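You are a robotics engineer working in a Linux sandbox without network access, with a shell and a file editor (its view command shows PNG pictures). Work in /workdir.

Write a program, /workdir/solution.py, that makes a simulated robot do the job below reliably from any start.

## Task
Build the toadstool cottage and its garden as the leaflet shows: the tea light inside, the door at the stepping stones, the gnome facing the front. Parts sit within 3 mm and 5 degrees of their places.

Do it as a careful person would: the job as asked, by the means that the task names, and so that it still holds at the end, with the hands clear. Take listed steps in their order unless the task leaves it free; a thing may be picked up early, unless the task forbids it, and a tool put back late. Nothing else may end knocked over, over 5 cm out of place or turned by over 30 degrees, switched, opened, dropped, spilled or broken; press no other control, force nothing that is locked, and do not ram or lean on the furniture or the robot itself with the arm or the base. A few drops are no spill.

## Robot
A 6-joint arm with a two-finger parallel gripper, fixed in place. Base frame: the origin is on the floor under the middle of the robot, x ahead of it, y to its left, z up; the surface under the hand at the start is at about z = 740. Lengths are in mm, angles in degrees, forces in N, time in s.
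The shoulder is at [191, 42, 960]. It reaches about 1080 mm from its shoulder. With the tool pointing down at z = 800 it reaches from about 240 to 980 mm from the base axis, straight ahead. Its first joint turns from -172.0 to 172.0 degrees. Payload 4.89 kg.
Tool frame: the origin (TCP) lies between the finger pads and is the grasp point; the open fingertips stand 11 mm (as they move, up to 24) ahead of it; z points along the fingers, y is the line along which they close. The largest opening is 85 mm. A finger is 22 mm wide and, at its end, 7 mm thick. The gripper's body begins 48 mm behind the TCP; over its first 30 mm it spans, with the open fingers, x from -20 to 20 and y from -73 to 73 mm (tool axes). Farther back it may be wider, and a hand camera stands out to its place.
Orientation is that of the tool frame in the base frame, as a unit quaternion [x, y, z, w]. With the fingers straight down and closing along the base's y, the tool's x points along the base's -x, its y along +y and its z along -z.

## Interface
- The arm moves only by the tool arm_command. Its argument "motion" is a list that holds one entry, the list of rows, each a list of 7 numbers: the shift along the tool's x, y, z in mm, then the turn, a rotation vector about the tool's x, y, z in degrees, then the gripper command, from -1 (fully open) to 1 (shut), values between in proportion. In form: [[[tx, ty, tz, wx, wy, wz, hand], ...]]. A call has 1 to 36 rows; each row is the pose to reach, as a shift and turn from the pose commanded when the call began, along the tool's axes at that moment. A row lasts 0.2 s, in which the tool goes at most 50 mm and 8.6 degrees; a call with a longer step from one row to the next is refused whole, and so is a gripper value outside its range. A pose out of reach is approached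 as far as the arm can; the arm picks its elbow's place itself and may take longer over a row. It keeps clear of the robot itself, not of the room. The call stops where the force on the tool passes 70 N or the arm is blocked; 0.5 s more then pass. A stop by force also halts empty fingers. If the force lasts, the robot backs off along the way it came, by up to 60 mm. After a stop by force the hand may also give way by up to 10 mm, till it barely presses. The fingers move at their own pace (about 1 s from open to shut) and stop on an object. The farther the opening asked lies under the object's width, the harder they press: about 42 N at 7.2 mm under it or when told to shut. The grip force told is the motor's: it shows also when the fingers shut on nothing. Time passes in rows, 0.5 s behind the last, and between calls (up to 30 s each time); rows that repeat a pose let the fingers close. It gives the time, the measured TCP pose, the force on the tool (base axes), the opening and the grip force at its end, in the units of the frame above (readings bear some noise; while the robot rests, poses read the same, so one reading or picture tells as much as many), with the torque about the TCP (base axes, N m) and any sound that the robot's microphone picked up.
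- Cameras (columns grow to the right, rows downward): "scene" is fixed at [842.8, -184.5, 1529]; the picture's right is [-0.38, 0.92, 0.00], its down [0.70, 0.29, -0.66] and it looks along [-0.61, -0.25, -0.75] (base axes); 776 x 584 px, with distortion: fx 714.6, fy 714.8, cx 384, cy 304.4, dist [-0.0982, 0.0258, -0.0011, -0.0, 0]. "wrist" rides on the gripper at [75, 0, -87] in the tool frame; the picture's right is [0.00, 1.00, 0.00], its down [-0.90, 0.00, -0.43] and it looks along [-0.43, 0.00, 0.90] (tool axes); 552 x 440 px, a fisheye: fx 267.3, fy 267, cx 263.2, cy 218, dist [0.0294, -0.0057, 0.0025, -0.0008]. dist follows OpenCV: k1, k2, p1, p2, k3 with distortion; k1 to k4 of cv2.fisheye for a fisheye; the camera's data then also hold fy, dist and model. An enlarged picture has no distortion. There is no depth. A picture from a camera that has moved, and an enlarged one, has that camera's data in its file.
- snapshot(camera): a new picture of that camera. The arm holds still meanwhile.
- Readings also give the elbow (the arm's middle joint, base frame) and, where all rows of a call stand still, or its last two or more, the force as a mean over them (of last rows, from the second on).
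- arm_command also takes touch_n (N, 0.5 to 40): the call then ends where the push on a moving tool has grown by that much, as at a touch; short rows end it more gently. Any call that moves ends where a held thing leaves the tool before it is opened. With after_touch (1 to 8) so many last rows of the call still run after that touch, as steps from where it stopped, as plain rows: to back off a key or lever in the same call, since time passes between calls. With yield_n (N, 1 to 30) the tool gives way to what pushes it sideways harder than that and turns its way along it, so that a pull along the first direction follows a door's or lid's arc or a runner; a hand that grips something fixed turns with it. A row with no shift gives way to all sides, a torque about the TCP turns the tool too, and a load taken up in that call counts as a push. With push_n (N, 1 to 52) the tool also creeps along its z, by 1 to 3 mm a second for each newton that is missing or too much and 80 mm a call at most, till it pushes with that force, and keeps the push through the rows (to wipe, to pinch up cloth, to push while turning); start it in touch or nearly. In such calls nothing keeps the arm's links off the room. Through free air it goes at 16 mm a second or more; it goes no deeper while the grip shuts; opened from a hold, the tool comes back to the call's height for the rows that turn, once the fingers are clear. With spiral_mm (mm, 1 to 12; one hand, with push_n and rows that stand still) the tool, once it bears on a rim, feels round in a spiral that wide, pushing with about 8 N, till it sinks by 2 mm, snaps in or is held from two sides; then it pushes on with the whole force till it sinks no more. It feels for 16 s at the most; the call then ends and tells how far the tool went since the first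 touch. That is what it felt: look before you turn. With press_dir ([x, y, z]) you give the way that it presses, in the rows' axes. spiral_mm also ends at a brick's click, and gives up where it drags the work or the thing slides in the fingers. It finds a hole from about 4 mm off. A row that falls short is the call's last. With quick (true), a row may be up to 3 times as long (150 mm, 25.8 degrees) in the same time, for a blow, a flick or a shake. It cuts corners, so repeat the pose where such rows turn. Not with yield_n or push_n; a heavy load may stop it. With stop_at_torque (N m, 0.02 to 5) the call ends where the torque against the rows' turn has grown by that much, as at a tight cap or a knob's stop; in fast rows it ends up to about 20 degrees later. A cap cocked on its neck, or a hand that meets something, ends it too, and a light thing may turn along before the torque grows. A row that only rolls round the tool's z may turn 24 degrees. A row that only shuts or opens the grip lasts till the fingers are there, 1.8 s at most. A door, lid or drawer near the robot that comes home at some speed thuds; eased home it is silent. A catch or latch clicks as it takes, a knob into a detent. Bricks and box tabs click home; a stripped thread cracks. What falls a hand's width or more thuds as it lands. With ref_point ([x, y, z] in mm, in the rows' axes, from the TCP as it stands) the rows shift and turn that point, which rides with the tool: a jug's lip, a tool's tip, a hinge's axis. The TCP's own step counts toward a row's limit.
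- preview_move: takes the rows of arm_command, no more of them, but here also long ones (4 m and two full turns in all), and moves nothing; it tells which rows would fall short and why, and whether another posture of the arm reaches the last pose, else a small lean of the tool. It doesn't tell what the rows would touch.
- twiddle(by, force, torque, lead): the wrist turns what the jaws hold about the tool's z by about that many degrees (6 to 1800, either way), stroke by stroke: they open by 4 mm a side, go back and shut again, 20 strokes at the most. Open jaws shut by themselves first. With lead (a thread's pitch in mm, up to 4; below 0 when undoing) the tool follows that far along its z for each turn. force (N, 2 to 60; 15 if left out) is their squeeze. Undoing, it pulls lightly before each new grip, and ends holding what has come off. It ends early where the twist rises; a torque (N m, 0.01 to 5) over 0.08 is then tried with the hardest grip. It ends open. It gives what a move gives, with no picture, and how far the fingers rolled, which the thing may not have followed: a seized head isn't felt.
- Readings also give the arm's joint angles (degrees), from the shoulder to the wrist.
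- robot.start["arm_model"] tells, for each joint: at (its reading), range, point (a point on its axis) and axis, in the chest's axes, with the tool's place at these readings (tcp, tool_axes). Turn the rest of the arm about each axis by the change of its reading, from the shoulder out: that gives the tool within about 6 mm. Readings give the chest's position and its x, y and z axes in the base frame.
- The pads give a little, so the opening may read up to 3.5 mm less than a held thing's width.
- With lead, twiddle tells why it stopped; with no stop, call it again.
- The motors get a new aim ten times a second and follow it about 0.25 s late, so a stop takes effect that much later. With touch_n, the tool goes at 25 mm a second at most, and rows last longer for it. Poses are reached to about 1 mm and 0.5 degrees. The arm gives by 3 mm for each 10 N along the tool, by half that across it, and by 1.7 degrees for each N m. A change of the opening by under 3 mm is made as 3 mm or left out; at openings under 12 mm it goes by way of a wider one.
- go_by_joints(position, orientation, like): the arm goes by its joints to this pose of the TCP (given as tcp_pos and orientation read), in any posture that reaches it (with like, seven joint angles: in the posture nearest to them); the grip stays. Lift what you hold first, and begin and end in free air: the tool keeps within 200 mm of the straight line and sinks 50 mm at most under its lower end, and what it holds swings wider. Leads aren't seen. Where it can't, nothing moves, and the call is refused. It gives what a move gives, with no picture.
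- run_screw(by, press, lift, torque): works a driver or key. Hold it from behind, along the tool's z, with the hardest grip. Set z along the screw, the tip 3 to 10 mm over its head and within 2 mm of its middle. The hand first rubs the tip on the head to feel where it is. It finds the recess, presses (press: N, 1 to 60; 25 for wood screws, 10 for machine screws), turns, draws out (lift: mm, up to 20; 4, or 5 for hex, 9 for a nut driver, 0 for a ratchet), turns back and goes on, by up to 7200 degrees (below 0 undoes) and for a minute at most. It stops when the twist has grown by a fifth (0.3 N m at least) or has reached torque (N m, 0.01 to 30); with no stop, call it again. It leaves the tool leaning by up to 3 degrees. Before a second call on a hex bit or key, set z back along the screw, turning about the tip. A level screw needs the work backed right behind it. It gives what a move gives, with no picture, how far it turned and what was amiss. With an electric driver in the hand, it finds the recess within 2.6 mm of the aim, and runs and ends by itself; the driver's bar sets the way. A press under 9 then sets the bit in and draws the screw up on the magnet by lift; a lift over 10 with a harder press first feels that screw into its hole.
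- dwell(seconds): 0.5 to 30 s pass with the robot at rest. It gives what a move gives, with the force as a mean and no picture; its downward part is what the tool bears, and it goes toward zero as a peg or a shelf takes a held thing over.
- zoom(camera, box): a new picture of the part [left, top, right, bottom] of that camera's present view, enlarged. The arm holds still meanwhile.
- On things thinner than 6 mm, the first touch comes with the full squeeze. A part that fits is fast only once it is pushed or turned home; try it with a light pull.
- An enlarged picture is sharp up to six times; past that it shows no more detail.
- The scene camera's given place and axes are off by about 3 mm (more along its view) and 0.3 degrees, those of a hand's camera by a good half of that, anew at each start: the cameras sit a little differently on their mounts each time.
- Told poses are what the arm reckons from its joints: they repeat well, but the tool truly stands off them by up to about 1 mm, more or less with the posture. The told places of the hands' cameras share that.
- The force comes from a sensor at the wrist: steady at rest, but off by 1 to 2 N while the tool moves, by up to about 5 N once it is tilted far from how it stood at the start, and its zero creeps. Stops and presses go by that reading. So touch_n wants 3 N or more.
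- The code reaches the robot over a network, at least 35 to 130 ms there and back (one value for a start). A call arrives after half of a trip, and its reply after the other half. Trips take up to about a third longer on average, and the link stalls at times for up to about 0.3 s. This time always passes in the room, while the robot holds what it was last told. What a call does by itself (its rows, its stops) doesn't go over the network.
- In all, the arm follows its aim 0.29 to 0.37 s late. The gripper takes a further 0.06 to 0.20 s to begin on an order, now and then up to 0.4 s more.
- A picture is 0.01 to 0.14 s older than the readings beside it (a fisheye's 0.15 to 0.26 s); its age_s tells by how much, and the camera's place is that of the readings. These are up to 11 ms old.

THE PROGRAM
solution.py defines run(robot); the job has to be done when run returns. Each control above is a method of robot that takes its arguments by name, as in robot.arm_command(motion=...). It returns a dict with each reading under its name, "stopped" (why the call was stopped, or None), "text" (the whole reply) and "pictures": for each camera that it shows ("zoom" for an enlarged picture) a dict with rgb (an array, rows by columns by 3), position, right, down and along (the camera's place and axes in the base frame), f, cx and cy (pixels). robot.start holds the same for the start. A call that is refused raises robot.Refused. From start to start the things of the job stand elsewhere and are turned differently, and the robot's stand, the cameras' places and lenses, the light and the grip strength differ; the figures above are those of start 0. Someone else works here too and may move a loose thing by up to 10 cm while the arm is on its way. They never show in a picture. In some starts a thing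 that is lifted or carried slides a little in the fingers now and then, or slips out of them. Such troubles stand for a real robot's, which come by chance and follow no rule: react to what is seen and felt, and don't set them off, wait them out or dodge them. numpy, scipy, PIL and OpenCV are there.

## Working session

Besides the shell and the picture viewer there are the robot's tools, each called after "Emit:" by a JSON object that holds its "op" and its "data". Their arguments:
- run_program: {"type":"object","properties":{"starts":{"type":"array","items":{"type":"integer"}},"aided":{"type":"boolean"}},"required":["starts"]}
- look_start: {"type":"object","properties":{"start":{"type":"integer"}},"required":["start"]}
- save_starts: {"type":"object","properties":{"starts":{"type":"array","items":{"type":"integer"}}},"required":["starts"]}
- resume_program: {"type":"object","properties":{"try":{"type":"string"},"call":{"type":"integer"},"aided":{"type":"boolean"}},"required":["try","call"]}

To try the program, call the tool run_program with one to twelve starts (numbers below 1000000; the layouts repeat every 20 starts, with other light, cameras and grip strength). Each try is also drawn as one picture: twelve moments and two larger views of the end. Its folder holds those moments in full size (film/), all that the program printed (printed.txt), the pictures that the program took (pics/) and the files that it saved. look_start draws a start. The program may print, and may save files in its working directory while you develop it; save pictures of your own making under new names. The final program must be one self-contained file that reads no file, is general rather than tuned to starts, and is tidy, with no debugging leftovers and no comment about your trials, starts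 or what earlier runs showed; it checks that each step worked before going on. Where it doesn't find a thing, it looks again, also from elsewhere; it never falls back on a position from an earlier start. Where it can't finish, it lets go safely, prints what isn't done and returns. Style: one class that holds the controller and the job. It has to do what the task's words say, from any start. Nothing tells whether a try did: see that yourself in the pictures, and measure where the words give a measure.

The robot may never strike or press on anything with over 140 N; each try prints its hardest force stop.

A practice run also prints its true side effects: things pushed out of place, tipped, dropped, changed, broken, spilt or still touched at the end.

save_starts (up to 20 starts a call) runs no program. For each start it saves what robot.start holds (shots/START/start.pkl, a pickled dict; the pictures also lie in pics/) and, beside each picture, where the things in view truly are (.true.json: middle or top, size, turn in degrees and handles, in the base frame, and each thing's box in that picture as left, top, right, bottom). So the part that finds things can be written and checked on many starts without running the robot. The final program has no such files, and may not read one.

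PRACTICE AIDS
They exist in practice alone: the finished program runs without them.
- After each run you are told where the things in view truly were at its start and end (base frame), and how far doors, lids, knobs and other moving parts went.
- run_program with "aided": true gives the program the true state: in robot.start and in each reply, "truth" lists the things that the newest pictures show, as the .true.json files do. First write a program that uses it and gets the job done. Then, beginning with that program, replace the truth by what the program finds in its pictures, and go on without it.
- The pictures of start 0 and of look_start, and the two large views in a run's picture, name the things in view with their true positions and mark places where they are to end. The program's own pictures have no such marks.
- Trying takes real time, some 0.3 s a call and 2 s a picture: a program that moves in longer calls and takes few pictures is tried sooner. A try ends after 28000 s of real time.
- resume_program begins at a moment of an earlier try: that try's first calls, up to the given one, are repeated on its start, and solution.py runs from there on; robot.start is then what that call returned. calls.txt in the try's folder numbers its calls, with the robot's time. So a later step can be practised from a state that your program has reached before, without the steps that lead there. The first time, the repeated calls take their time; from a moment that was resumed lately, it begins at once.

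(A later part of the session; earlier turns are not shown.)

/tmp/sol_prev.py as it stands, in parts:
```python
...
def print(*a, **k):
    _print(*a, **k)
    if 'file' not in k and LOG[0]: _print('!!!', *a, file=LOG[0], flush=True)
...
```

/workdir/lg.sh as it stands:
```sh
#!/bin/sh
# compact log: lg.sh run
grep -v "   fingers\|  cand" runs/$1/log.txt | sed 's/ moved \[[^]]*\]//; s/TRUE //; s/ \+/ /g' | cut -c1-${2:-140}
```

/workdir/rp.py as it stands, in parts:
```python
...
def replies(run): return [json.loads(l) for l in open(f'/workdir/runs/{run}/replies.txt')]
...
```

Emit:
{"op": "run_program", "data": {"starts": [0,1,2,4,5,6,7,8,9,10], "aided": true}}

```text
start 0: the simulator could not run this start; take another

start 1: the program ran to its end; ended at 2285 s after 1687 calls; force stops 0; side effects: none; picture: runs/020_start1/film.png
truly, at the start (base frame, mm): grooved corner post middle [589.0, -524.0, 794.0], turned -180.0 degrees; grooved corner post middle [539.0, -524.0, 794.0], turned -180.0 degrees; grooved corner post middle [489.0, -524.0, 794.0], turned -180.0 degrees; grooved corner post middle [439.0, -525.0, 794.0], turned -180.0 degrees; battery tea light middle [364.0, -517.0, 764.0], turned -180.0 degrees; cream window wall middle [545.0, -650.0, 782.0], turned -180.0 degrees; cream window wall middle [545.0, -688.0, 782.0], turned -180.0 degrees; cream window wall middle [545.0, -726.0, 782.0], turned -180.0 degrees; brown door wall middle [545.0, -612.0, 782.0], turned -180.0 degrees; square ceiling frame middle [94.0, -491.0, 761.0], turned -180.0 degrees; red toadstool roof middle [121.0, -644.0, 784.0], turned -1.0 degrees; grey smoke puff middle [567.0, -570.0, 767.0], turned -132.0 degrees; fir trunk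 middle [589.0, -446.0, 791.0], turned -180.0 degrees; large fir tier middle [289.0, -513.0, 758.0], turned -180.0 degrees; middle fir tier middle [189.0, -437.0, 757.0], turned -142.0 degrees; top fir tier middle [261.0, -444.0, 761.0], turned 23.0 degrees
truly, at the end (base frame, mm): grooved corner post middle [334.0, -627.0, 797.0], turned 180.0 degrees; grooved corner post middle [410.0, -627.0, 797.0], turned 180.0 degrees; grooved corner post middle [410.0, -703.0, 797.0], turned 180.0 degrees; cream window wall middle [410.0, -665.0, 798.0], turned 90.0 degrees; brown door wall middle [372.0, -627.0, 798.0], turned 180.0 degrees; square ceiling frame middle [372.0, -665.0, 837.0], turned -180.0 degrees; red toadstool roof middle [372.0, -664.0, 871.0], turned 0.0 degrees; grey smoke puff middle [372.0, -664.0, 916.0], turned -178.0 degrees; large fir tier middle [248.0, -688.0, 795.0], turned 135.0 degrees; middle fir tier middle [248.0, -688.0, 816.0], turned -157.0 degrees; top fir tier middle [248.0, -688.0, 840.0], turned 24.0 degrees; white picket fence middle [256.0, -593.0, 774.0], turned -180.0 degrees; white picket fence middle [219.0, -627.0, 774.0], turned 90.0 degrees; blue felt gnome middle [296.0, -615.0, 785.0], turned 179.0 degrees; green garden base middle [320.0, -653.0, 756.0], turned 180.0 degrees; cottage project board middle [320.0, -685.0, 751.0], turned -180.0 degrees
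Trying again: the fir trunk does not go in.
The cottage and its garden are built.

start 2: the program ran to its end; ended at 1778 s after 1402 calls; force stops 0; side effects: none; picture: runs/020_start2/film.png
truly, at the start (base frame, mm): grooved corner post middle [539.0, -574.0, 794.0], turned -180.0 degrees; grooved corner post middle [489.0, -574.0, 794.0], turned -180.0 degrees; grooved corner post middle [439.0, -574.0, 794.0], turned -180.0 degrees; grooved corner post middle [389.0, -575.0, 794.0], turned -180.0 degrees; battery tea light middle [314.0, -567.0, 764.0], turned -180.0 degrees; cream window wall middle [495.0, -700.0, 782.0], turned -180.0 degrees; cream window wall middle [495.0, -738.0, 782.0], turned -180.0 degrees; cream window wall middle [495.0, -776.0, 782.0], turned -180.0 degrees; brown door wall middle [495.0, -662.0, 782.0], turned -180.0 degrees; square ceiling frame middle [44.0, -541.0, 761.0], turned -180.0 degrees; red toadstool roof middle [52.0, -716.0, 784.0], turned -180.0 degrees; grey smoke puff middle [560.0, -613.0, 767.0], turned -35.0 degrees; fir trunk middle [539.0, -496.0, 791.0], turned -180.0 degrees; large fir tier middle [239.0, -563.0, 758.0], turned -180.0 degrees; middle fir tier middle [167.0, -477.0, 757.0], turned 114.0 degrees; top fir tier middle [451.0, -448.0, 761.0], turned 74.0 degrees
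truly, at the end (base frame, mm): grooved corner post middle [284.0, -676.0, 797.0], turned -179.0 degrees; grooved corner post middle [360.0, -676.0, 797.0], turned -180.0 degrees; grooved corner post middle [360.0, -752.0, 797.0], turned -180.0 degrees; cream window wall middle [360.0, -715.0, 798.0], turned 90.0 degrees; brown door wall middle [322.0, -676.0, 798.0], turned 180.0 degrees; square ceiling frame middle [322.0, -715.0, 837.0], turned -180.0 degrees; red toadstool roof middle [322.0, -714.0, 871.0], turned 180.0 degrees; grey smoke puff middle [322.0, -715.0, 916.0], turned -174.0 degrees; large fir tier middle [199.0, -740.0, 795.0], turned 161.0 degrees; middle fir tier middle [199.0, -739.0, 816.0], turned 99.0 degrees; top fir tier middle [199.0, -739.0, 840.0], turned 44.0 degrees; white picket fence middle [206.0, -643.0, 774.0], turned 180.0 degrees; white picket fence middle [169.0, -677.0, 774.0], turned 90.0 degrees; blue felt gnome middle [246.0, -665.0, 785.0], turned -178.0 degrees; green garden base middle [270.0, -702.0, 756.0], turned -180.0 degrees; cottage project board middle [270.0, -735.0, 751.0], turned -180.0 degrees
Trying again: the fir trunk slipped in the fingers.
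Trying again: the large fir tier slipped in the fingers.
Trying again: the gnome slipped in the fingers.
The cottage and its garden are built.

start 4: the simulator could not run this start; take another

start 5: the program ran to its end; ended at 1737 s after 1248 calls; force stops 0; side effects: none; picture: runs/020_start5/film.png
truly, at the start (base frame, mm): grooved corner post middle [589.0, -524.0, 794.0], turned -180.0 degrees; grooved corner post middle [539.0, -524.0, 794.0], turned -180.0 degrees; grooved corner post middle [489.0, -524.0, 794.0], turned -180.0 degrees; grooved corner post middle [439.0, -525.0, 794.0], turned -180.0 degrees; battery tea light middle [382.0, -489.0, 764.0], turned 15.0 degrees; cream window wall middle [545.0, -650.0, 782.0], turned -180.0 degrees; cream window wall middle [545.0, -688.0, 782.0], turned -180.0 degrees; cream window wall middle [545.0, -726.0, 782.0], turned -180.0 degrees; brown door wall middle [545.0, -612.0, 782.0], turned -180.0 degrees; square ceiling frame middle [94.0, -491.0, 761.0], turned -180.0 degrees; red toadstool roof middle [102.0, -666.0, 784.0], turned -180.0 degrees; grey smoke puff middle [551.0, -488.0, 767.0], turned -51.0 degrees; fir trunk middle [589.0, -446.0, 791.0], turned -180.0 degrees; large fir tier middle [289.0, -513.0, 758.0], turned -180.0 degrees; middle fir tier middle [207.0, -513.0, 757.0], turned -180.0 degrees; top fir tier middle [346.0, -401.0, 761.0], turned 164.0 degrees
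truly, at the end (base frame, mm): grooved corner post middle [334.0, -627.0, 797.0], turned 180.0 degrees; grooved corner post middle [410.0, -627.0, 797.0], turned -180.0 degrees; grooved corner post middle [411.0, -703.0, 797.0], turned 180.0 degrees; cream window wall middle [411.0, -665.0, 798.0], turned 90.0 degrees; brown door wall middle [373.0, -627.0, 798.0], turned -180.0 degrees; red toadstool roof middle [373.0, -664.0, 871.0], turned -180.0 degrees; grey smoke puff middle [373.0, -664.0, 916.0], turned 173.0 degrees; large fir tier middle [248.0, -689.0, 795.0], turned 135.0 degrees; middle fir tier middle [248.0, -690.0, 816.0], turned 165.0 degrees; top fir tier middle [247.0, -689.0, 840.0], turned 149.0 degrees; white picket fence middle [256.0, -593.0, 774.0], turned 180.0 degrees; white picket fence middle [219.0, -627.0, 774.0], turned 90.0 degrees; blue felt gnome middle [296.0, -615.0, 785.0], turned -176.0 degrees; green garden base middle [320.0, -653.0, 756.0], turned -180.0 degrees; cottage project board middle [320.0, -685.0, 751.0], turned -180.0 degrees; cottage leaflet middle [321.0, -870.0, 880.0], turned -180.0 degrees
The cottage and its garden are built.

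start 6: the program ran to its end; ended at 2510 s after 1798 calls; force stops 0; side effects: none; picture: runs/020_start6/film.png
truly, at the start (base frame, mm): grooved corner post middle [589.0, -474.0, 794.0], turned -180.0 degrees; grooved corner post middle [539.0, -474.0, 794.0], turned -180.0 degrees; grooved corner post middle [489.0, -474.0, 794.0], turned -180.0 degrees; grooved corner post middle [439.0, -475.0, 794.0], turned -180.0 degrees; battery tea light middle [364.0, -467.0, 764.0], turned -180.0 degrees; cream window wall middle [545.0, -600.0, 782.0], turned -180.0 degrees; cream window wall middle [545.0, -638.0, 782.0], turned -180.0 degrees; cream window wall middle [545.0, -676.0, 782.0], turned -180.0 degrees; brown door wall middle [545.0, -562.0, 782.0], turned -180.0 degrees; square ceiling frame middle [94.0, -441.0, 761.0], turned -180.0 degrees; red toadstool roof middle [102.0, -616.0, 784.0], turned -180.0 degrees; grey smoke puff middle [249.0, -413.0, 767.0], turned 87.0 degrees; fir trunk middle [589.0, -396.0, 791.0], turned -180.0 degrees; large fir tier middle [289.0, -463.0, 758.0], turned -180.0 degrees; middle fir tier middle [211.0, -479.0, 757.0], turned 117.0 degrees; top fir tier middle [182.0, -347.0, 761.0], turned -39.0 degrees
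truly, at the end (base frame, mm): grooved corner post middle [335.0, -582.0, 797.0], turned -180.0 degrees; grooved corner post middle [411.0, -581.0, 797.0], turned -178.0 degrees; grooved corner post middle [412.0, -657.0, 797.0], turned -179.0 degrees; cream window wall middle [411.0, -620.0, 798.0], turned 91.0 degrees; brown door wall middle [372.0, -582.0, 798.0], turned -179.0 degrees; square ceiling frame middle [373.0, -620.0, 837.0], turned -179.0 degrees; red toadstool roof middle [374.0, -620.0, 871.0], turned -179.0 degrees; grey smoke puff middle [374.0, -620.0, 916.0], turned 179.0 degrees; large fir tier middle [249.0, -645.0, 795.0], turned 136.0 degrees; middle fir tier middle [250.0, -645.0, 816.0], turned 104.0 degrees; top fir tier middle [250.0, -644.0, 840.0], turned -39.0 degrees; white picket fence middle [257.0, -549.0, 774.0], turned -180.0 degrees; white picket fence middle [220.0, -583.0, 774.0], turned 91.0 degrees; blue felt gnome middle [297.0, -570.0, 785.0], turned -180.0 degrees; green garden base middle [321.0, -608.0, 756.0], turned -179.0 degrees; cottage project board middle [320.0, -635.0, 751.0], turned -180.0 degrees
Trying again: the gnome does not go in.
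Trying again: the gnome does not sit right.
The cottage and its garden are built.

start 7: the program ran to its end; ended at 863 s after 687 calls; force stops 0; side effects: none; picture: runs/020_start7/film.png
truly, at the start (base frame, mm): grooved corner post middle [589.0, -524.0, 794.0], turned -180.0 degrees; grooved corner post middle [539.0, -524.0, 794.0], turned -180.0 degrees; grooved corner post middle [489.0, -524.0, 794.0], turned -180.0 degrees; grooved corner post middle [439.0, -525.0, 794.0], turned -180.0 degrees; battery tea light middle [364.0, -517.0, 764.0], turned -180.0 degrees; cream window wall middle [545.0, -650.0, 782.0], turned -180.0 degrees; cream window wall middle [545.0, -688.0, 782.0], turned -180.0 degrees; cream window wall middle [545.0, -726.0, 782.0], turned -180.0 degrees; brown door wall middle [545.0, -612.0, 782.0], turned -180.0 degrees; square ceiling frame middle [94.0, -491.0, 761.0], turned -180.0 degrees; red toadstool roof middle [102.0, -666.0, 784.0], turned -180.0 degrees; grey smoke puff middle [462.0, -570.0, 767.0], turned 114.0 degrees; fir trunk middle [589.0, -446.0, 791.0], turned -180.0 degrees; large fir tier middle [278.0, -516.0, 758.0], turned -82.0 degrees; middle fir tier middle [207.0, -513.0, 757.0], turned -180.0 degrees; top fir tier middle [226.0, -423.0, 761.0], turned 104.0 degrees
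truly, at the end (base frame, mm): grooved corner post middle [333.0, -627.0, 797.0], turned -180.0 degrees; grooved corner post middle [410.0, -626.0, 797.0], turned 180.0 degrees; grooved corner post middle [333.0, -703.0, 797.0], turned -180.0 degrees; grooved corner post middle [409.0, -702.0, 797.0], turned 180.0 degrees; battery tea light middle [371.0, -665.0, 776.0], turned 166.0 degrees; cream window wall middle [371.0, -703.0, 798.0], turned -179.0 degrees; cream window wall middle [543.0, -656.0, 764.0], turned -179.0 degrees; cream window wall middle [545.0, -726.0, 782.0], turned -180.0 degrees; brown door wall middle [544.0, -612.0, 782.0], turned -180.0 degrees; square ceiling frame middle [94.0, -491.0, 761.0], turned -180.0 degrees; red toadstool roof middle [102.0, -666.0, 784.0], turned -180.0 degrees; fir trunk middle [589.0, -446.0, 791.0], turned -180.0 degrees; large fir tier middle [278.0, -516.0, 758.0], turned -82.0 degrees; middle fir tier middle [207.0, -513.0, 757.0], turned -180.0 degrees; top fir tier middle [226.0, -423.0, 761.0], turned 104.0 degrees; white picket fence middle [431.0, -447.0, 771.0], turned -180.0 degrees
Trying again: the window wall slipped in the fingers.
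Trying again: the fingers did not close on the window wall.
Trying again: the fingers did not close on the window wall.
Trying again: the fingers did not close on the window wall.
Trying again: the fingers did not close on the window wall.
Trying again: the fingers did not close on the window wall.
Stopped: the window wall could not be put in place
While withdrawing: there is no clear way for the hand
Not done: window wall, window wall, door wall, ceiling frame, roof, smoke puff, fir trunk, large fir tier, middle fir tier, top fir tier, fence, fence, gnome

start 8: the program ran to its end; ended at 1733 s after 1300 calls; force stops 0; side effects: none; picture: runs/020_start8/film.png
truly, at the start (base frame, mm): grooved corner post middle [589.0, -524.0, 794.0], turned -180.0 degrees; grooved corner post middle [539.0, -524.0, 794.0], turned -180.0 degrees; grooved corner post middle [489.0, -524.0, 794.0], turned -180.0 degrees; grooved corner post middle [439.0, -525.0, 794.0], turned -180.0 degrees; battery tea light middle [364.0, -517.0, 764.0], turned -180.0 degrees; cream window wall middle [545.0, -650.0, 782.0], turned -180.0 degrees; cream window wall middle [545.0, -688.0, 782.0], turned -180.0 degrees; cream window wall middle [545.0, -726.0, 782.0], turned -180.0 degrees; brown door wall middle [545.0, -612.0, 782.0], turned -180.0 degrees; square ceiling frame middle [94.0, -491.0, 761.0], turned -180.0 degrees; red toadstool roof middle [102.0, -666.0, 784.0], turned -180.0 degrees; grey smoke puff middle [447.0, -474.0, 767.0], turned 146.0 degrees; fir trunk middle [589.0, -446.0, 791.0], turned -180.0 degrees; large fir tier middle [289.0, -513.0, 758.0], turned -180.0 degrees; middle fir tier middle [221.0, -435.0, 757.0], turned -101.0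 degrees; top fir tier middle [333.0, -402.0, 761.0], turned 75.0 degrees
truly, at the end (base frame, mm): grooved corner post middle [334.0, -626.0, 797.0], turned -180.0 degrees; grooved corner post middle [410.0, -626.0, 797.0], turned -180.0 degrees; cream window wall middle [410.0, -663.0, 798.0], turned 90.0 degrees; brown door wall middle [372.0, -626.0, 798.0], turned -180.0 degrees; red toadstool roof middle [373.0, -664.0, 871.0], turned 180.0 degrees; grey smoke puff middle [373.0, -664.0, 916.0], turned 177.0 degrees; large fir tier middle [247.0, -687.0, 795.0], turned 136.0 degrees; middle fir tier middle [248.0, -688.0, 816.0], turned -116.0 degrees; top fir tier middle [248.0, -687.0, 840.0], turned 60.0 degrees; white picket fence middle [256.0, -592.0, 774.0], turned -180.0 degrees; white picket fence middle [219.0, -626.0, 774.0], turned 90.0 degrees; blue felt gnome middle [296.0, -613.0, 785.0], turned 178.0 degrees; green garden base middle [320.0, -652.0, 756.0], turned -180.0 degrees; cottage project board middle [320.0, -685.0, 751.0], turned -180.0 degrees; cottage leaflet middle [321.0, -870.0, 880.0], turned -180.0 degrees
Trying again: the gnome does not sit right.
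The cottage and its garden are built.

start 9: the simulator could not run this start; take another

start 10: the program ran to its end; ended at 1652 s after 1411 calls; force stops 0; side effects: none; picture: runs/020_start10/film.png
truly, at the start (base frame, mm): grooved corner post middle [489.0, -474.0, 794.0], turned -180.0 degrees; grooved corner post middle [439.0, -474.0, 794.0], turned -180.0 degrees; grooved corner post middle [389.0, -474.0, 794.0], turned -180.0 degrees; grooved corner post middle [339.0, -475.0, 794.0], turned -180.0 degrees; battery tea light middle [281.0, -464.0, 764.0], turned -19.0 degrees; cream window wall middle [445.0, -600.0, 782.0], turned -180.0 degrees; cream window wall middle [445.0, -638.0, 782.0], turned -180.0 degrees; cream window wall middle [445.0, -676.0, 782.0], turned -180.0 degrees; brown door wall middle [445.0, -562.0, 782.0], turned -180.0 degrees; square ceiling frame middle [-6.0, -441.0, 761.0], turned -180.0 degrees; red toadstool roof middle [13.0, -598.0, 784.0], turned -180.0 degrees; grey smoke puff middle [332.0, -434.0, 767.0], turned -5.0 degrees; fir trunk middle [489.0, -396.0, 791.0], turned -180.0 degrees; large fir tier middle [102.0, -484.0, 758.0], turned -98.0 degrees; middle fir tier middle [161.0, -392.0, 757.0], turned 132.0 degrees; top fir tier middle [241.0, -350.0, 761.0], turned 73.0 degrees
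truly, at the end (base frame, mm): grooved corner post middle [234.0, -577.0, 797.0], turned -180.0 degrees; grooved corner post middle [310.0, -577.0, 797.0], turned -180.0 degrees; grooved corner post middle [310.0, -653.0, 797.0], turned -180.0 degrees; cream window wall middle [310.0, -616.0, 798.0], turned 90.0 degrees; brown door wall middle [272.0, -577.0, 798.0], turned 179.0 degrees; square ceiling frame middle [272.0, -616.0, 837.0], turned 180.0 degrees; red toadstool roof middle [273.0, -615.0, 871.0], turned -180.0 degrees; grey smoke puff middle [273.0, -615.0, 916.0], turned 179.0 degrees; large fir tier middle [147.0, -640.0, 795.0], turned -98.0 degrees; middle fir tier middle [148.0, -640.0, 816.0], turned 117.0 degrees; top fir tier middle [147.0, -640.0, 840.0], turned 58.0 degrees; white picket fence middle [156.0, -543.0, 774.0], turned 180.0 degrees; white picket fence middle [119.0, -578.0, 774.0], turned 90.0 degrees; blue felt gnome middle [196.0, -565.0, 785.0], turned 180.0 degrees; green garden base middle [220.0, -603.0, 756.0], turned -180.0 degrees; cottage project board middle [220.0, -635.0, 751.0], turned -180.0 degrees
The cottage and its garden are built.
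```

```bash
cd /workdir; ./lg.sh 020_start7 170 | awk '/STEP window/{n++} n>=2' | head -50; grep "fingers " runs/020_start7/log.txt | tail -7
```

```text
 440 549 STEP window wall cpu 131
 446 554 fit window wall [69] (544.6 -688.0 749.7|-0.9 0.0 0.0) 0.71 d=[ 0.4 -0. 0.3] yaw 0 tilt 0
 452 561 fit window wall [69, 70] (544.3 -688.1 749.7|-0.2 0.0 0.0) 0.70 d=[0.7 0.1 0.3] yaw 0 tilt 0
 454 561 plan 1.7s cost 0.7 grip (0.0 0.0 72.0|0.0 0.0 0.0) 20 hand (408.8 -664.2 837.7|-90.5 0.0 0.0)
 459 567 fit window wall [69, 70, 71] (544.3 -688.0 749.7|0.2 0.0 0.0) 0.73 d=[ 0.7 -0. 0.3] yaw 0 tilt 0
!!! Trying again: the window wall slipped in the fingers.
 500 618 fit window wall [77] (545.3 -689.0 760.7|-179.4 0.7 88.1) 0.72 d=[0. 0. 2.3] yaw 0 tilt 90
 505 624 fit window wall [77, 78] (544.5 -688.8 762.0|-179.9 0.1 87.6) 0.72 d=[ 0.5 -0.2 0.7] yaw 0 tilt 90
 511 631 fit window wall [77, 78, 79] (544.4 -688.8 762.3|-179.9 -0.1 88.6) 0.71 d=[ 0.6 -0.2 0.9] yaw 0 tilt 90
 511 631 plan 0.3s NONE
 515 631 plan 3.5s cost 13.7 grip (0.0 15.0 61.0|-90.0 -45.0 0.0) 80 hand (544.5 -672.9 810.7|-89.9 -45.0 0.0)
 520 642 stop None to z 855.0 at [556.5, -639.8, 854.5] [0.5, -0.6, -1.2] 85.0 
 524 649 fit window wall [77, 78, 79, 80] (544.3 -688.8 761.8|180.0 -0.2 88.0) 0.71 d=[ 0.7 -0.1 1.1] yaw 0 tilt 90
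!!! Trying again: the fingers did not close on the window wall.
 541 671 fit window wall [81] (544.4 -688.1 762.1|180.0 1.0 90.4) 0.74 d=[ 0.6 -0.9 2.1] yaw 0 tilt 90
 547 677 fit window wall [81, 82] (544.5 -688.6 763.0|-179.9 -0.3 90.2) 0.73 d=[ 0.6 -0.4 1.1] yaw 0 tilt 90
 553 686 fit window wall [81, 82, 83] (544.5 -688.7 762.8|-179.6 -0.2 89.7) 0.73 d=[ 0.7 -0.3 1. ] yaw 0 tilt 90
 553 686 plan 0.3s NONE
 556 686 plan 2.0s cost 13.8 grip (0.0 15.6 61.6|-90.0 -45.0 0.0) 80 hand (544.5 -672.3 811.3|-89.9 -45.0 0.0)
 562 699 fit window wall [81, 82, 83, 84] (544.5 -688.7 762.7|-179.7 -0.2 89.5) 0.72 d=[ 0.7 -0.3 1. ] yaw 0 tilt 90
!!! Trying again: the fingers did not close on the window wall.
 577 719 fit window wall [85] (544.5 -688.1 762.4|-179.5 0.9 90.5) 0.75 d=[-0.2 0.1 1.9] yaw 1 tilt 90
 583 725 fit window wall [85, 86] (544.6 -688.4 763.0|-179.4 -0.3 90.2) 0.74 d=[-0.3 0.4 1.1] yaw 1 tilt 90
 589 733 fit window wall [85, 86, 87] (544.5 -688.4 763.1|-179.2 -0.3 89.8) 0.73 d=[-0. 0.4 0.8] yaw 1 tilt 90
 589 733 plan 0.2s NONE
 592 733 plan 2.0s cost 13.8 grip (0.0 15.5 61.5|-90.0 -45.0 0.0) 80 hand (544.5 -672.4 811.2|-89.9 -45.0 0.0)
 598 746 fit window wall [85, 86, 87, 88] (544.5 -688.4 762.9|-179.3 -0.2 89.4) 0.72 d=[-0.1 0.4 0.8] yaw 1 tilt 90
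!!! Trying again: the fingers did not close on the window wall.
 615 768 fit window wall [89] (544.1 -687.6 762.3|-179.0 0.8 90.5) 0.75 d=[ 0.5 -0.4 2. ] yaw 1 tilt 90
 621 774 fit window wall [89, 90] (544.1 -688.2 763.2|-178.9 -0.3 90.2) 0.73 d=[0.5 0.2 1. ] yaw 1 tilt 90
 627 782 fit window wall [89, 90, 91] (544.3 -688.2 762.8|-178.7 -0.2 89.6) 0.72 d=[0.4 0.2 1. ] yaw 1 tilt 90
 627 782 plan 0.2s NONE
 631 782 plan 2.6s cost 14.4 grip (0.0 15.6 61.6|-90.0 -45.0 0.0) 80 hand (544.5 -672.3 811.3|-89.9 -45.0 0.0)
 637 796 fit window wall [89, 90, 91, 92] (544.2 -688.4 762.1|-178.7 -0.3 88.6) 0.72 d=[0.5 0.4 1.1] yaw 1 tilt 90
!!! Trying again: the fingers did not close on the window wall.
 654 818 fit window wall [93] (544.0 -687.5 762.1|-179.0 0.9 90.4) 0.74 d=[-0.4 -0.5 2.1] yaw 1 tilt 90
 660 824 fit window wall [93, 94] (544.3 -688.3 762.2|-178.4 -0.3 89.1) 0.72 d=[-0.4 0.3 1.2] yaw 1 tilt 90
 666 833 fit window wall [93, 94, 95] (543.9 -688.1 762.8|-178.7 -0.3 89.7) 0.72 d=[-0.2 0.1 1. ] yaw 1 tilt 90
 666 833 plan 0.4s NONE
 670 833 plan 2.4s cost 14.6 grip (0.0 15.7 61.7|-90.0 -45.0 0.0) 80 hand (544.5 -672.2 811.4|-89.9 -45.0 0.0)
 676 846 fit window wall [93, 94, 95, 96] (544.1 -688.0 762.5|-178.7 -0.2 89.4) 0.72 d=[-0.3 0.1 1.2] yaw 1 tilt 90
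!!! Trying again: the fingers did not close on the window wall.
!!! Stopped: the window wall could not be put in place
!!! While withdrawing: there is no clear way for the hand
!!! Not done: window wall, window wall, door wall, ceiling frame, roof, smoke puff, fir trunk, large fir tier, middle fir tier, top fir tier, fence, fence, gnome
!!! Trying again: the fingers did not close on the window wall.
 607   760    fingers 0.0 74.9
!!! Trying again: the fingers did not close on the window wall.
 646   809    fingers 0.0 73.8
!!! Trying again: the fingers did not close on the window wall.
 685   860    fingers 0.0 72.8
!!! Trying again: the fingers did not close on the window wall.
```

View /workdir/runs/020_start7/film.png

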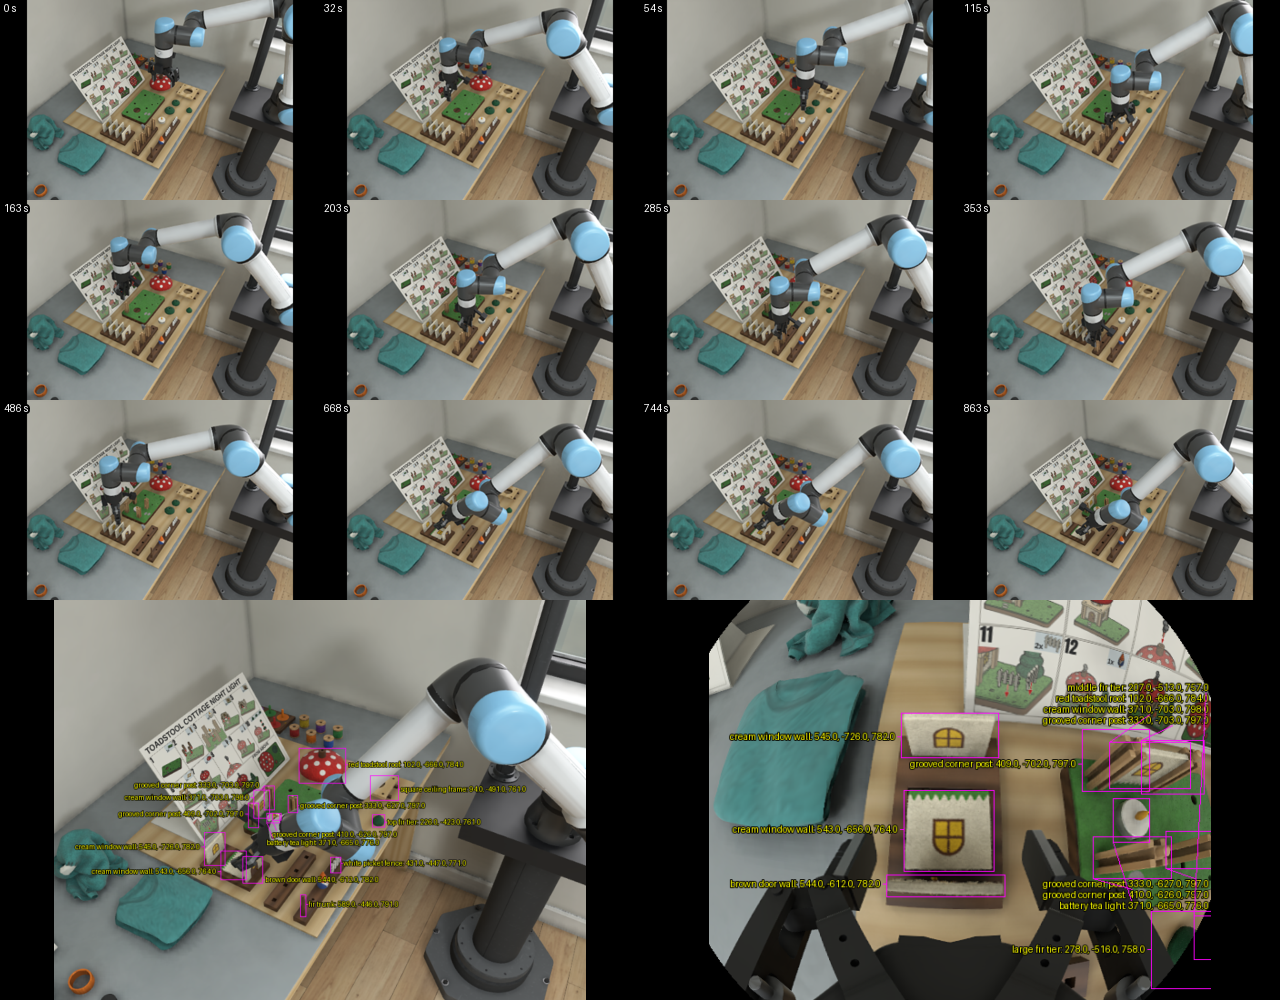

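```bash
cd /workdir && cat > calls.py <<'E'
import json,sys,numpy as np
run,a,b=sys.argv[1],int(sys.argv[2]),int(sys.argv[3])
for i,l in enumerate(open(f'runs/{run}/replies.txt')):
    if a<=i<=b:
        n,kw,r=json.loads(l)
        if n=='preview_move':
            if len(sys.argv)>4: print(i,'preview',r['text'][:150])
        elif n=='zoom': print(i,'zoom')
        else:
            m=kw.get('motion',[0,[]]); print(i,n[:3],m[0],np.round(m[1],1).tolist(),kw.get('touch_n',''),r['tcp_pos'],r['ft_force'],r['width'],r['gripper_force'],(r['stopped'] or '')[:60])
E
python3 calls.py 020_start7 460 474; echo; python3 calls.py 020_start7 524 533;  python3 calls.py 020_start7 680 690 p; cat ov.py | head -40
```

```text
460 arm 3 [-0.0, 0.0, 0.0, 0.0, 0.0, 0.0, 0.5]  [544.3, -688.0, 876.8] [0.0, -0.2, 0.1] 19.6 0.1 
461 arm 1 [-0.2, 0.1, 31.2, -0.1, -0.3, -0.5, 0.5]  [544.3, -688.2, 845.6] [-0.2, -0.5, 0.3] 19.6 0.0 
462 arm 9 [0.0, -0.1, 22.9, -0.0, -0.0, -0.0, 0.5] 5 [544.6, -688.2, 822.3] [-0.1, -0.6, 0.5] 19.6 0.1 
463 arm 1 [0.3, 0.2, 0.6, 0.1, 0.1, -0.0, 0.5]  [544.4, -688.1, 821.2] [0.1, -0.5, 0.4] 19.6 0.0 
464 arm 3 [-0.0, 0.0, -0.0, -0.0, 0.0, 0.0, 1.0]  [544.4, -688.0, 821.4] [0.2, -0.3, 0.1] 5.9 20.8 
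465 arm 1 [0.0, -0.0, 0.0, -0.0, -0.0, -0.0, 1.0]  [544.4, -688.0, 821.4] [-0.1, -0.6, 0.1] 5.9 21.0 
466 zoom
467 arm 1 [-0.1, -0.1, -24.0, 0.0, 0.0, 0.0, 1.0]  [544.3, -688.3, 846.0] [0.1, -0.1, -0.5] 5.9 20.8 
469 arm 3 [-0.5, -0.5, -86.2, 0.0, 0.0, -0.0, 1.0]  [544.5, -688.5, 932.3] [0.2, -0.4, -0.6] 0.0 17.8 stopped in row 3: the held thing left the tool; the commande
470 dwe 0 []  [544.5, -688.5, 932.2] [0.4, 0.0, -0.7] 0.0 17.4 
473 arm 1 [-0.1, -0.1, -10.9, 0.0, 0.0, 0.0, -1.0]  [544.3, -688.5, 943.2] [0.1, -0.6, -0.1] 85.0 0.1 
474 arm 8 [-52.6, 32.2, 0.2, -0.1, 0.5, 59.9, -1.0]  [597.2, -656.6, 943.0] [0.0, -0.4, -0.2] 85.0 0.1 

524 zoom
525 arm 3 [0.0, 0.0, 0.0, 0.0, -0.0, -0.0, -0.9]  [543.6, -629.9, 833.1] [-1.2, 1.4, -0.5] 80.5 0.1 
526 arm 2 [-30.9, -0.8, 30.5, -0.1, -0.4, -0.1, -0.9]  [545.2, -627.8, 789.8] [-1.1, 1.2, -0.3] 80.5 0.0 
527 arm 4 [-6.8, -0.0, 7.3, 0.0, -0.0, -0.0, -0.9] 5 [544.9, -628.0, 779.9] [-1.2, 1.4, -0.1] 80.5 0.1 
528 arm 1 [-0.4, 0.5, 1.0, -0.0, -0.0, 0.1, -0.9]  [544.1, -628.4, 779.1] [-0.8, 0.8, -0.4] 80.5 0.0 
529 arm 2 [-0.1, -0.2, 0.1, 0.0, -0.0, -0.0, -0.9]  [544.1, -628.4, 779.1] [-0.8, 1.1, -0.6] 80.5 0.1 
530 arm 2 [-0.1, -0.2, 0.1, 0.0, -0.0, -0.0, -0.9]  [544.1, -628.3, 778.0] [-1.0, 1.1, -0.4] 80.5 0.2 
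531 arm 2 [0.5, -0.2, -0.4, 0.0, -0.0, -0.0, -0.9]  [544.8, -628.0, 779.1] [-1.1, 1.4, -0.4] 80.5 0.0 
532 arm 2 [0.1, 0.3, 0.3, 0.0, -0.0, -0.0, -0.9]  [544.4, -629.4, 778.8] [-0.6, 1.2, -0.7] 80.5 0.0 
533 arm 3 [-0.0, 0.0, 0.0, 0.0, -0.0, -0.0, 1.0]  [544.4, -629.3, 778.9] [-1.1, 1.8, -0.5] 76.6 18.3 
680 arm 1 [-0.6, 0.5, 0.4, -0.1, -0.1, -0.2, -0.9]  [543.3, -626.8, 778.6] [-1.2, 1.7, 0.4] 80.5 0.1 
681 arm 2 [-0.1, 0.4, -0.2, 0.0, -0.0, -0.0, -0.9]  [542.8, -625.7, 778.6] [-1.2, 1.6, 0.2] 80.5 0.1 
682 arm 2 [0.5, 0.1, 0.4, 0.0, -0.0, -0.0, -0.9]  [542.4, -627.4, 778.9] [-0.8, 1.5, -0.2] 80.5 0.0 
683 arm 2 [-0.5, -0.2, -0.3, 0.0, -0.0, -0.0, -0.9]  [542.4, -627.4, 779.0] [-1.0, 1.5, -0.1] 80.5 0.0 
684 arm 2 [-0.5, -0.2, -0.3, 0.0, -0.0, -0.0, -0.9]  [542.7, -625.9, 778.9] [-1.2, 1.4, -0.4] 80.5 0.0 
685 arm 3 [0.0, 0.0, 0.0, 0.0, -0.0, -0.0, 1.0]  [543.5, -625.9, 780.1] [1.4, 1.7, 2.2] 72.8 19.6 
686 arm 3 [0.0, -0.0, 0.0, -0.0, -0.0, 0.0, -0.9]  [543.2, -625.8, 778.6] [-1.4, 1.5, -0.2] 80.5 0.0 
687 arm 2 [38.9, 0.7, -39.0, 0.1, 0.3, -0.1, -0.9]  [542.2, -625.9, 833.6] [-0.7, 1.6, -0.3] 80.5 0.1 
"""ov.py run idx idx ...: overlays of the last event that uses each picture"""
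from rp import *
def find(run,i):
    out=None
    for e in events(run):
        for idx,w in e.get('views',[]):
            if idx==i and (out is None or e['views'][-1][0]==i): out=(e,w)
    return out
ims=[]; run=None; size=300
for a in sys.argv[1:]:
    if '_' in a: run=a; continue
    if a[0]=='s': size=int(a[1:]); continue
    plain=a[-1]=='p'; i=int(a.rstrip('p')); f=find(run,i)
    e,w=f if f else (events(run)[0],85)
    v=getview(run,e,i,w); items=[]
    if f and not plain:
        T=A(e['result']); T=v.hand@T if e['ev']=='held' else T
        items=[(K[e['kind']].shape,T)]
    ims.append(overlay(v,items,size))
sheet(ims,min(len(ims),1200//size))
```

```bash
cd /workdir && cat > slips.py <<'E'
import json,sys,glob,numpy as np
for d in sorted(sum((glob.glob(f'runs/{p}_start*') for p in sys.argv[1:]),[])):
    try: L=[json.loads(l) for l in open(d+'/replies.txt')]
    except Exception: continue
    g=None; n=0; prev=None
    for i,(name,kw,r) in enumerate(L):
        if name!='arm_command': continue
        shut=kw['motion'][1][6]>0.9
        if shut and g is None and r['width']>4: g=(r['time_s'],np.array(r['tcp_pos']),r['width'],r['gripper_force']); n+=1
        elif g is not None and not shut: g=None
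        elif g is not None and r['width']<g[2]-2.5:
            print(d[5:],'call',i,'pick',n,'w',g[2],'F',g[3],'t %.1f-%.1f'%(prev['time_s']-g[0],r['time_s']-g[0]),'moved',(np.array(prev['tcp_pos'])-g[1]).round(0),(np.array(r['tcp_pos'])-g[1]).round(0),'w',r['width']); g=None
        prev=r
E
python3 slips.py 016 017 019 020; grep -h "SLID" runs/020_*/log.txt | awk '{$1="";$2="";print}' | cut -c1-70 | head -40
```

```text
016_start2 call 415 pick 7 w 5.9 F 35.4 t 1.0-2.5 moved [-0.  0. 23.] [  0.  -0. 109.] w 1.8
016_start2 call 930 pick 16 w 42.7 F 36.0 t 0.9-1.7 moved [ 0.  0. 24.] [ 0.  0. 32.] w 0.7
016_start8 call 1009 pick 17 w 30.0 F 36.0 t 100.4-101.9 moved [-6.  0.  6.] [-6.  0.  6.] w 21.9
017_start4 call 1198 pick 6 w 12.0 F 36.8 t 8.0-9.4 moved [-80.  -0.  95.] [-80.  -0.  40.] w 3.2
019_start4 call 484 pick 7 w 12.0 F 36.7 t 6.7-9.3 moved [ -0.   0. 134.] [-80. -62. 134.] w 0.0
020_start2 call 835 pick 13 w 6.6 F 36.5 t 2.5-4.3 moved [-0.  0. 24.] [  1.   1. 118.] w 0.0
020_start2 call 953 pick 15 w 53.9 F 35.9 t 2.5-4.3 moved [ 0.  0. 24.] [  0.   1. 115.] w 41.3
020_start2 call 1310 pick 21 w 11.9 F 36.7 t 5.3-7.5 moved [ 0. -0. 24.] [ -0.   0. 134.] w 0.0
020_start7 call 469 pick 7 w 5.9 F 20.8 t 2.5-4.3 moved [-0. -0. 25.] [  0.  -0. 111.] w 0.0
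  SLID [133, 141] (-0.0 -0.0 0.6|-0.0 0.0 -0.0)
  SLID [133, 142] (-0.0 -0.0 0.6|-0.0 0.0 -0.0)
  SLID [133, 143] (-0.0 -0.0 0.6|-0.0 0.0 -0.0)
  SLID [133, 145] (-0.0 -0.0 0.8|-0.0 0.0 -0.0)
  SLID [133, 146] (-0.0 -0.0 0.8|-0.0 0.0 -0.0)
  SLID [133, 147] (-0.0 -0.0 0.8|-0.0 0.0 -0.0)
  SLID [133, 148] (-0.0 -0.0 0.8|-0.0 0.0 -0.0)
  SLID [133, 149] (-0.0 -0.0 0.8|-0.0 0.0 -0.0)
  SLID [133, 150] (-0.0 -0.0 0.8|-0.0 0.0 -0.0)
  SLID [133, 151] (-0.0 -0.0 0.8|-0.0 0.0 -0.0)
  SLID [133, 152] (-0.0 -0.0 0.8|-0.0 0.0 -0.0)
  SLID [133, 153] (-0.0 -0.0 0.8|-0.0 0.0 -0.0)
  SLID [133, 154] (-0.0 -0.0 0.8|-0.0 0.0 -0.0)
  SLID [133, 155] (-0.0 -0.0 0.8|-0.0 0.0 -0.0)
  SLID [133, 156] (-0.0 -0.0 0.8|-0.0 0.0 -0.0)
  SLID [133, 157] (-0.0 -0.0 0.8|-0.0 0.0 -0.0)
  SLID [133, 158] (-0.0 -0.0 1.0|-0.0 0.0 -0.0)
  SLID [133, 159] (-0.0 -0.0 0.8|-0.0 0.0 -0.0)
  SLID [133, 160] (-0.0 -0.0 0.8|-0.0 0.0 -0.0)
  SLID [133, 161] (-0.0 -0.0 0.8|-0.0 0.0 -0.0)
  SLID [133, 162] (-0.0 -0.0 0.8|-0.0 0.0 -0.0)
  SLID [133, 163] (-0.0 -0.0 1.0|-0.0 0.0 -0.0)
  SLID [133, 164] (-0.0 -0.0 1.0|-0.0 0.0 -0.0)
  SLID [133, 165] (-0.0 -0.0 0.8|-0.0 0.0 -0.0)
  SLID [133, 166] (-0.0 -0.0 0.8|-0.0 0.0 -0.0)
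  SLID [133, 167] (-0.0 -0.0 0.8|-0.0 0.0 -0.0)
  SLID [133, 168] (-0.0 -0.0 0.8|-0.0 0.0 -0.0)
  SLID [133, 169] (-0.0 -0.0 1.0|-0.0 0.0 -0.0)
  SLID [133, 170] (-0.0 -0.0 0.8|-0.0 0.0 -0.0)
  SLID [133, 171] (-0.0 -0.0 0.8|-0.0 0.0 -0.0)
  SLID [133, 172] (-0.0 -0.0 0.8|-0.0 0.0 -0.0)
  SLID [133, 173] (0.0 0.0 -3.2|-0.0 0.0 -0.0)
  SLID [133, 174] (-4.1 4.1 -0.5|0.2 4.1 4.1)
  SLID [133, 175] (-0.2 0.2 -2.8|-0.0 0.0 -0.0)
  SLID [54, 55] (0.0 0.0 -1.4|0.0 0.0 -0.0)
  SLID [54, 57] (0.0 0.0 -1.4|-0.0 0.0 -0.0)
  SLID [118, 121] (0.0 0.0 0.8|-0.0 0.0 0.0)
  SLID [184, 187] (-7.1 12.5 7.5|1.0 8.3 14.9)
  SLID [184, 188] (0.3 -0.5 1.9|0.0 0.0 -0.0)
  SLID [184, 189] (-0.0 -0.0 -0.8|0.0 0.0 -0.0)
```

```bash
cd /workdir && ./lg.sh 020_start1 150 | sed -n '/STEP fir trunk/,/STEP large/p' | awk '/stop/{n++; if(n>6 && n%9) next} {print}' | head -50
```

```text
 857 1170 STEP fir trunk cpu 178
 863 1177 fit fir trunk [130] (589.5 -446.4 748.8|0.3 0.0 0.0) 0.69 d=[-0.5 0.4 0.7] yaw 0 tilt 0
 869 1183 fit fir trunk [130, 131] (589.2 -446.2 748.8|0.3 0.0 0.0) 0.64 d=[-0.2 0.2 0.7] yaw 0 tilt 0
 871 1183 plan 2.3s cost 0.1 grip (0.0 0.0 86.0|-45.0 0.0 0.0) 20.8 hand (248.0 -689.6 836.8|-74.7 0.0 0.0)
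 876 1191 fit fir trunk [130, 131, 132] (589.2 -446.2 748.8|0.3 0.0 0.0) 0.68 d=[-0.2 0.2 0.7] yaw 0 tilt 0
 894 1219 hover [134] 6.8 (0.1 0.1 0.0|-0.0 0.3 -0.3) d=[-0.4 1. 1.1] yaw -30 tilt 1
 898 1228 stop 4 to z 833.7 at [247.6, -688.9, 850.5] [0.2, 0.7, 1.5] 6.8 
 899 1230 stop 8 to z 833.7 at [247.6, -689.4, 850.4] [0.2, 0.5, 1.3] 6.8 
 908 1242 stop 4 to z 833.5 at [247.5, -689.6, 850.4] [0.7, 0.4, 1.1] 6.8 
 909 1244 stop 8 to z 833.5 at [247.5, -690.0, 850.3] [0.5, 0.2, 1.2] 6.8 
 918 1259 stop 4 to z 833.5 at [247.5, -689.0, 850.6] [-0.1, 0.6, 0.5] 6.8 
 927 1271 stop 4 to z 833.5 at [246.9, -688.0, 850.5] [0.2, -0.1, 0.9] 6.8 
 942 1291 stop 4 to z 833.3 at [247.1, -690.6, 850.2] [0.3, -0.2, 1.1] 6.8 
 945 1294 SLID [133, 141] (-0.0 -0.0 0.6|-0.0 0.0 -0.0)
 954 1306 SLID [133, 142] (-0.0 -0.0 0.6|-0.0 0.0 -0.0)
 960 1313 SLID [133, 143] (-0.0 -0.0 0.6|-0.0 0.0 -0.0)
 979 1338 SLID [133, 145] (-0.0 -0.0 0.8|-0.0 0.0 -0.0)
 988 1350 SLID [133, 146] (-0.0 -0.0 0.8|-0.0 0.0 -0.0)
 997 1362 SLID [133, 147] (-0.0 -0.0 0.8|-0.0 0.0 -0.0)
1004 1372 stop 4 to z 832.9 at [249.2, -690.0, 850.3] [0.2, -0.1, 1.1] 6.8 
1006 1373 SLID [133, 148] (-0.0 -0.0 0.8|-0.0 0.0 -0.0)
1011 1379 SLID [133, 149] (-0.0 -0.0 0.8|-0.0 0.0 -0.0)
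1020 1390 SLID [133, 150] (-0.0 -0.0 0.8|-0.0 0.0 -0.0)
1029 1402 SLID [133, 151] (-0.0 -0.0 0.8|-0.0 0.0 -0.0)
1038 1414 SLID [133, 152] (-0.0 -0.0 0.8|-0.0 0.0 -0.0)
1047 1425 SLID [133, 153] (-0.0 -0.0 0.8|-0.0 0.0 -0.0)
1056 1437 SLID [133, 154] (-0.0 -0.0 0.8|-0.0 0.0 -0.0)
1061 1443 SLID [133, 155] (-0.0 -0.0 0.8|-0.0 0.0 -0.0)
1066 1449 SLID [133, 156] (-0.0 -0.0 0.8|-0.0 0.0 -0.0)
1073 1460 stop 4 to z 832.9 at [248.1, -691.2, 850.3] [0.3, 0.4, 0.0] 6.8 
1075 1462 SLID [133, 157] (-0.0 -0.0 0.8|-0.0 0.0 -0.0)
1084 1473 SLID [133, 158] (-0.0 -0.0 1.0|-0.0 0.0 -0.0)
1093 1485 SLID [133, 159] (-0.0 -0.0 0.8|-0.0 0.0 -0.0)
1102 1496 SLID [133, 160] (-0.0 -0.0 0.8|-0.0 0.0 -0.0)
1110 1506 SLID [133, 161] (-0.0 -0.0 0.8|-0.0 0.0 -0.0)
1119 1521 SLID [133, 162] (-0.0 -0.0 0.8|-0.0 0.0 -0.0)
1128 1532 SLID [133, 163] (-0.0 -0.0 1.0|-0.0 0.0 -0.0)
1137 1545 SLID [133, 164] (-0.0 -0.0 1.0|-0.0 0.0 -0.0)
1146 1557 SLID [133, 165] (-0.0 -0.0 0.8|-0.0 0.0 -0.0)
1153 1568 stop 4 to z 832.9 at [246.9, -687.2, 850.6] [0.1, -0.5, 1.0] 6.8 
1155 1569 SLID [133, 166] (-0.0 -0.0 0.8|-0.0 0.0 -0.0)
1161 1577 SLID [133, 167] (-0.0 -0.0 0.8|-0.0 0.0 -0.0)
1170 1590 SLID [133, 168] (-0.0 -0.0 0.8|-0.0 0.0 -0.0)
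1175 1598 SLID [133, 169] (-0.0 -0.0 1.0|-0.0 0.0 -0.0)
1184 1610 SLID [133, 170] (-0.0 -0.0 0.8|-0.0 0.0 -0.0)
1193 1621 SLID [133, 171] (-0.0 -0.0 0.8|-0.0 0.0 -0.0)
1198 1628 SLID [133, 172] (-0.0 -0.0 0.8|-0.0 0.0 -0.0)
1198 1628 NOT IN tries 37 (-1.0 -2.3 14.6|-0.2 0.1 -0.1)
!!! Trying again: the fir trunk does not go in.
1205 1639 SLID [133, 173] (0.0 0.0 -3.2|-0.0 0.0 -0.0)
```

```bash
cd /workdir && ./lg.sh 020_start1 150 | sed -n '/NOT IN/,/STEP large/p' | head -30; python3 ov.py 020_start1 s400 134 135p 136 >/dev/null; python3 calls.py 020_start1 894 912
```

```text
1198 1628 NOT IN tries 37 (-1.0 -2.3 14.6|-0.2 0.1 -0.1)
!!! Trying again: the fir trunk does not go in.
1205 1639 SLID [133, 173] (0.0 0.0 -3.2|-0.0 0.0 -0.0)
1205 1639 hover [173] 6.8 (-0.2 -0.2 -0.0|0.0 0.1 -0.1) d=[-2.1 1.9 5. ] yaw 0 tilt 4
1212 1651 stop 4 to z 834.9 at [588.2, -446.0, 847.4] [0.5, -0.3, 1.0] 6.8 
1213 1653 stop 8 to z 834.9 at [588.2, -446.0, 847.4] [0.6, 0.1, 1.0] 6.8 
1214 1655 stop 14 to z 834.9 at [589.2, -447.3, 847.2] [0.6, 0.0, 1.5] 6.8 
1216 1656 SLID [133, 174] (-4.1 4.1 -0.5|0.2 4.1 4.1)
1223 1668 stop 4 to z 832.3 at [587.1, -445.3, 846.0] [0.2, -0.8, 0.1] 6.8 
1227 1674 SLID [133, 175] (-0.2 0.2 -2.8|-0.0 0.0 -0.0)
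1227 1674 seated tries 2 (4.3 -4.0 -2.6|-0.2 -3.9 -4.0)
1245 1692 plate again (372.0 -665.1 764.8|0.5 0.0 0.0)
1251 1702 fit fir trunk [179] (589.5 -446.3 748.8|-0.2 0.0 0.0) 0.72 d=[-0.5 0.3 0.7] yaw 0 tilt 0
1257 1708 fit fir trunk [179, 180] (589.5 -446.2 748.8|-0.2 0.0 0.0) 0.69 d=[-0.5 0.2 0.7] yaw 0 tilt 0
1259 1708 plan 1.8s cost 0.1 grip (0.0 0.0 86.0|-45.0 0.0 0.0) 20.8 hand (248.2 -690.2 836.8|-74.5 0.0 0.0)
1264 1716 fit fir trunk [179, 180, 181] (589.5 -446.2 748.8|-0.2 0.0 0.0) 0.70 d=[-0.5 0.2 0.7] yaw 0 tilt 0
1279 1740 hover [183] 6.8 (-0.0 -0.0 0.0|-0.0 0.4 -0.4) d=[-0.6 0.2 0.8] yaw -29 tilt 1
1287 1755 stop 4 to z 834.1 at [247.2, -691.1, 849.7] [0.1, 1.1, 0.5] 6.8 
1291 1760 seated tries 1 (0.5 -0.6 0.1|0.3 -0.3 0.2)
1299 1770 fit fir trunk [186] (248.0 -690.3 750.8|-29.5 0.0 0.0) 0.56 d=[-0. 0.3 0.7] yaw -29 tilt 0
1305 1776 fit fir trunk [186, 187] (247.9 -690.0 750.8|-29.5 0.0 0.0) 0.58 d=[0.1 0. 0.7] yaw -29 tilt 0
1305 1776 STEP large fir tier cpu 208
894 zoom
895 zoom
896 arm 8 [-0.0, 0.0, 21.6, -0.0, -0.0, 0.0, 1.0] 4 [247.8, -689.0, 857.2] [0.5, 0.8, 1.2] 6.8 42.7 
897 arm 1 [-0.2, -0.8, 0.0, -0.7, -0.0, -0.0, 1.0]  [247.1, -689.3, 856.6] [0.6, 0.7, 0.9] 6.8 43.0 
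898 arm 17 [-0.1, -0.3, 22.9, -0.0, -0.0, 0.0, 1.0] 4 [247.6, -688.9, 850.5] [0.2, 0.7, 1.5] 6.8 42.7 stopped in row 8: the force on the tool changed by as much a
899 arm 13 [-0.0, -0.2, 16.8, -0.0, -0.0, 0.0, 1.0] 8 [247.6, -689.4, 850.4] [0.2, 0.5, 1.3] 6.8 42.6 stopped in row 6: the force on the tool changed by as much a
900 arm 1 [0.0, 0.0, 0.0, -0.0, -0.0, 0.0, 1.0]  [247.6, -689.4, 850.4] [0.0, 0.8, 1.0] 6.8 43.2 
901 zoom
902 arm 1 [0.0, 0.0, -4.1, -0.0, 0.0, 0.0, 1.0]  [247.1, -688.7, 854.5] [0.1, 1.1, 0.7] 6.8 43.3 
903 arm 1 [-0.9, 0.5, 0.0, 0.2, -0.1, -0.0, 1.0]  [247.5, -689.5, 854.6] [0.1, 1.0, 0.8] 6.8 42.5 
904 arm 2 [-0.0, 0.2, 0.1, -0.0, -0.0, 0.0, 1.0]  [247.5, -689.5, 854.5] [-0.2, 0.9, 1.2] 6.8 43.1 
905 arm 2 [-0.0, 0.2, 0.0, -0.0, -0.0, 0.0, 1.0]  [247.5, -689.5, 854.5] [0.0, 0.8, 1.1] 6.8 43.6 
906 arm 2 [-0.0, 0.2, 0.0, -0.0, -0.0, 0.0, 1.0]  [248.6, -689.9, 854.5] [-0.1, 0.8, 0.9] 6.8 43.0 
907 arm 2 [0.4, -0.4, -0.0, -0.0, -0.0, 0.0, 1.0]  [247.4, -689.6, 854.4] [0.2, 0.5, 0.7] 6.8 43.4 
908 arm 17 [-0.0, -0.3, 20.9, -0.0, -0.0, 0.0, 1.0] 4 [247.5, -689.6, 850.4] [0.7, 0.4, 1.1] 6.8 43.4 stopped in row 7: the force on the tool changed by as much a
909 arm 13 [-0.0, -0.2, 16.9, -0.0, -0.0, 0.0, 1.0] 8 [247.5, -690.0, 850.3] [0.5, 0.2, 1.2] 6.8 43.7 stopped in row 6: the force on the tool changed by as much a
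910 arm 1 [0.0, 0.0, 0.0, -0.0, -0.0, 0.0, 1.0]  [247.5, -690.1, 850.3] [0.7, 0.9, 1.0] 6.8 43.4 
911 zoom
912 arm 1 [0.0, 0.1, -4.2, -0.0, 0.0, 0.0, 1.0]  [247.5, -690.2, 854.5] [0.4, 0.2, -0.7] 6.8 43.5 
```

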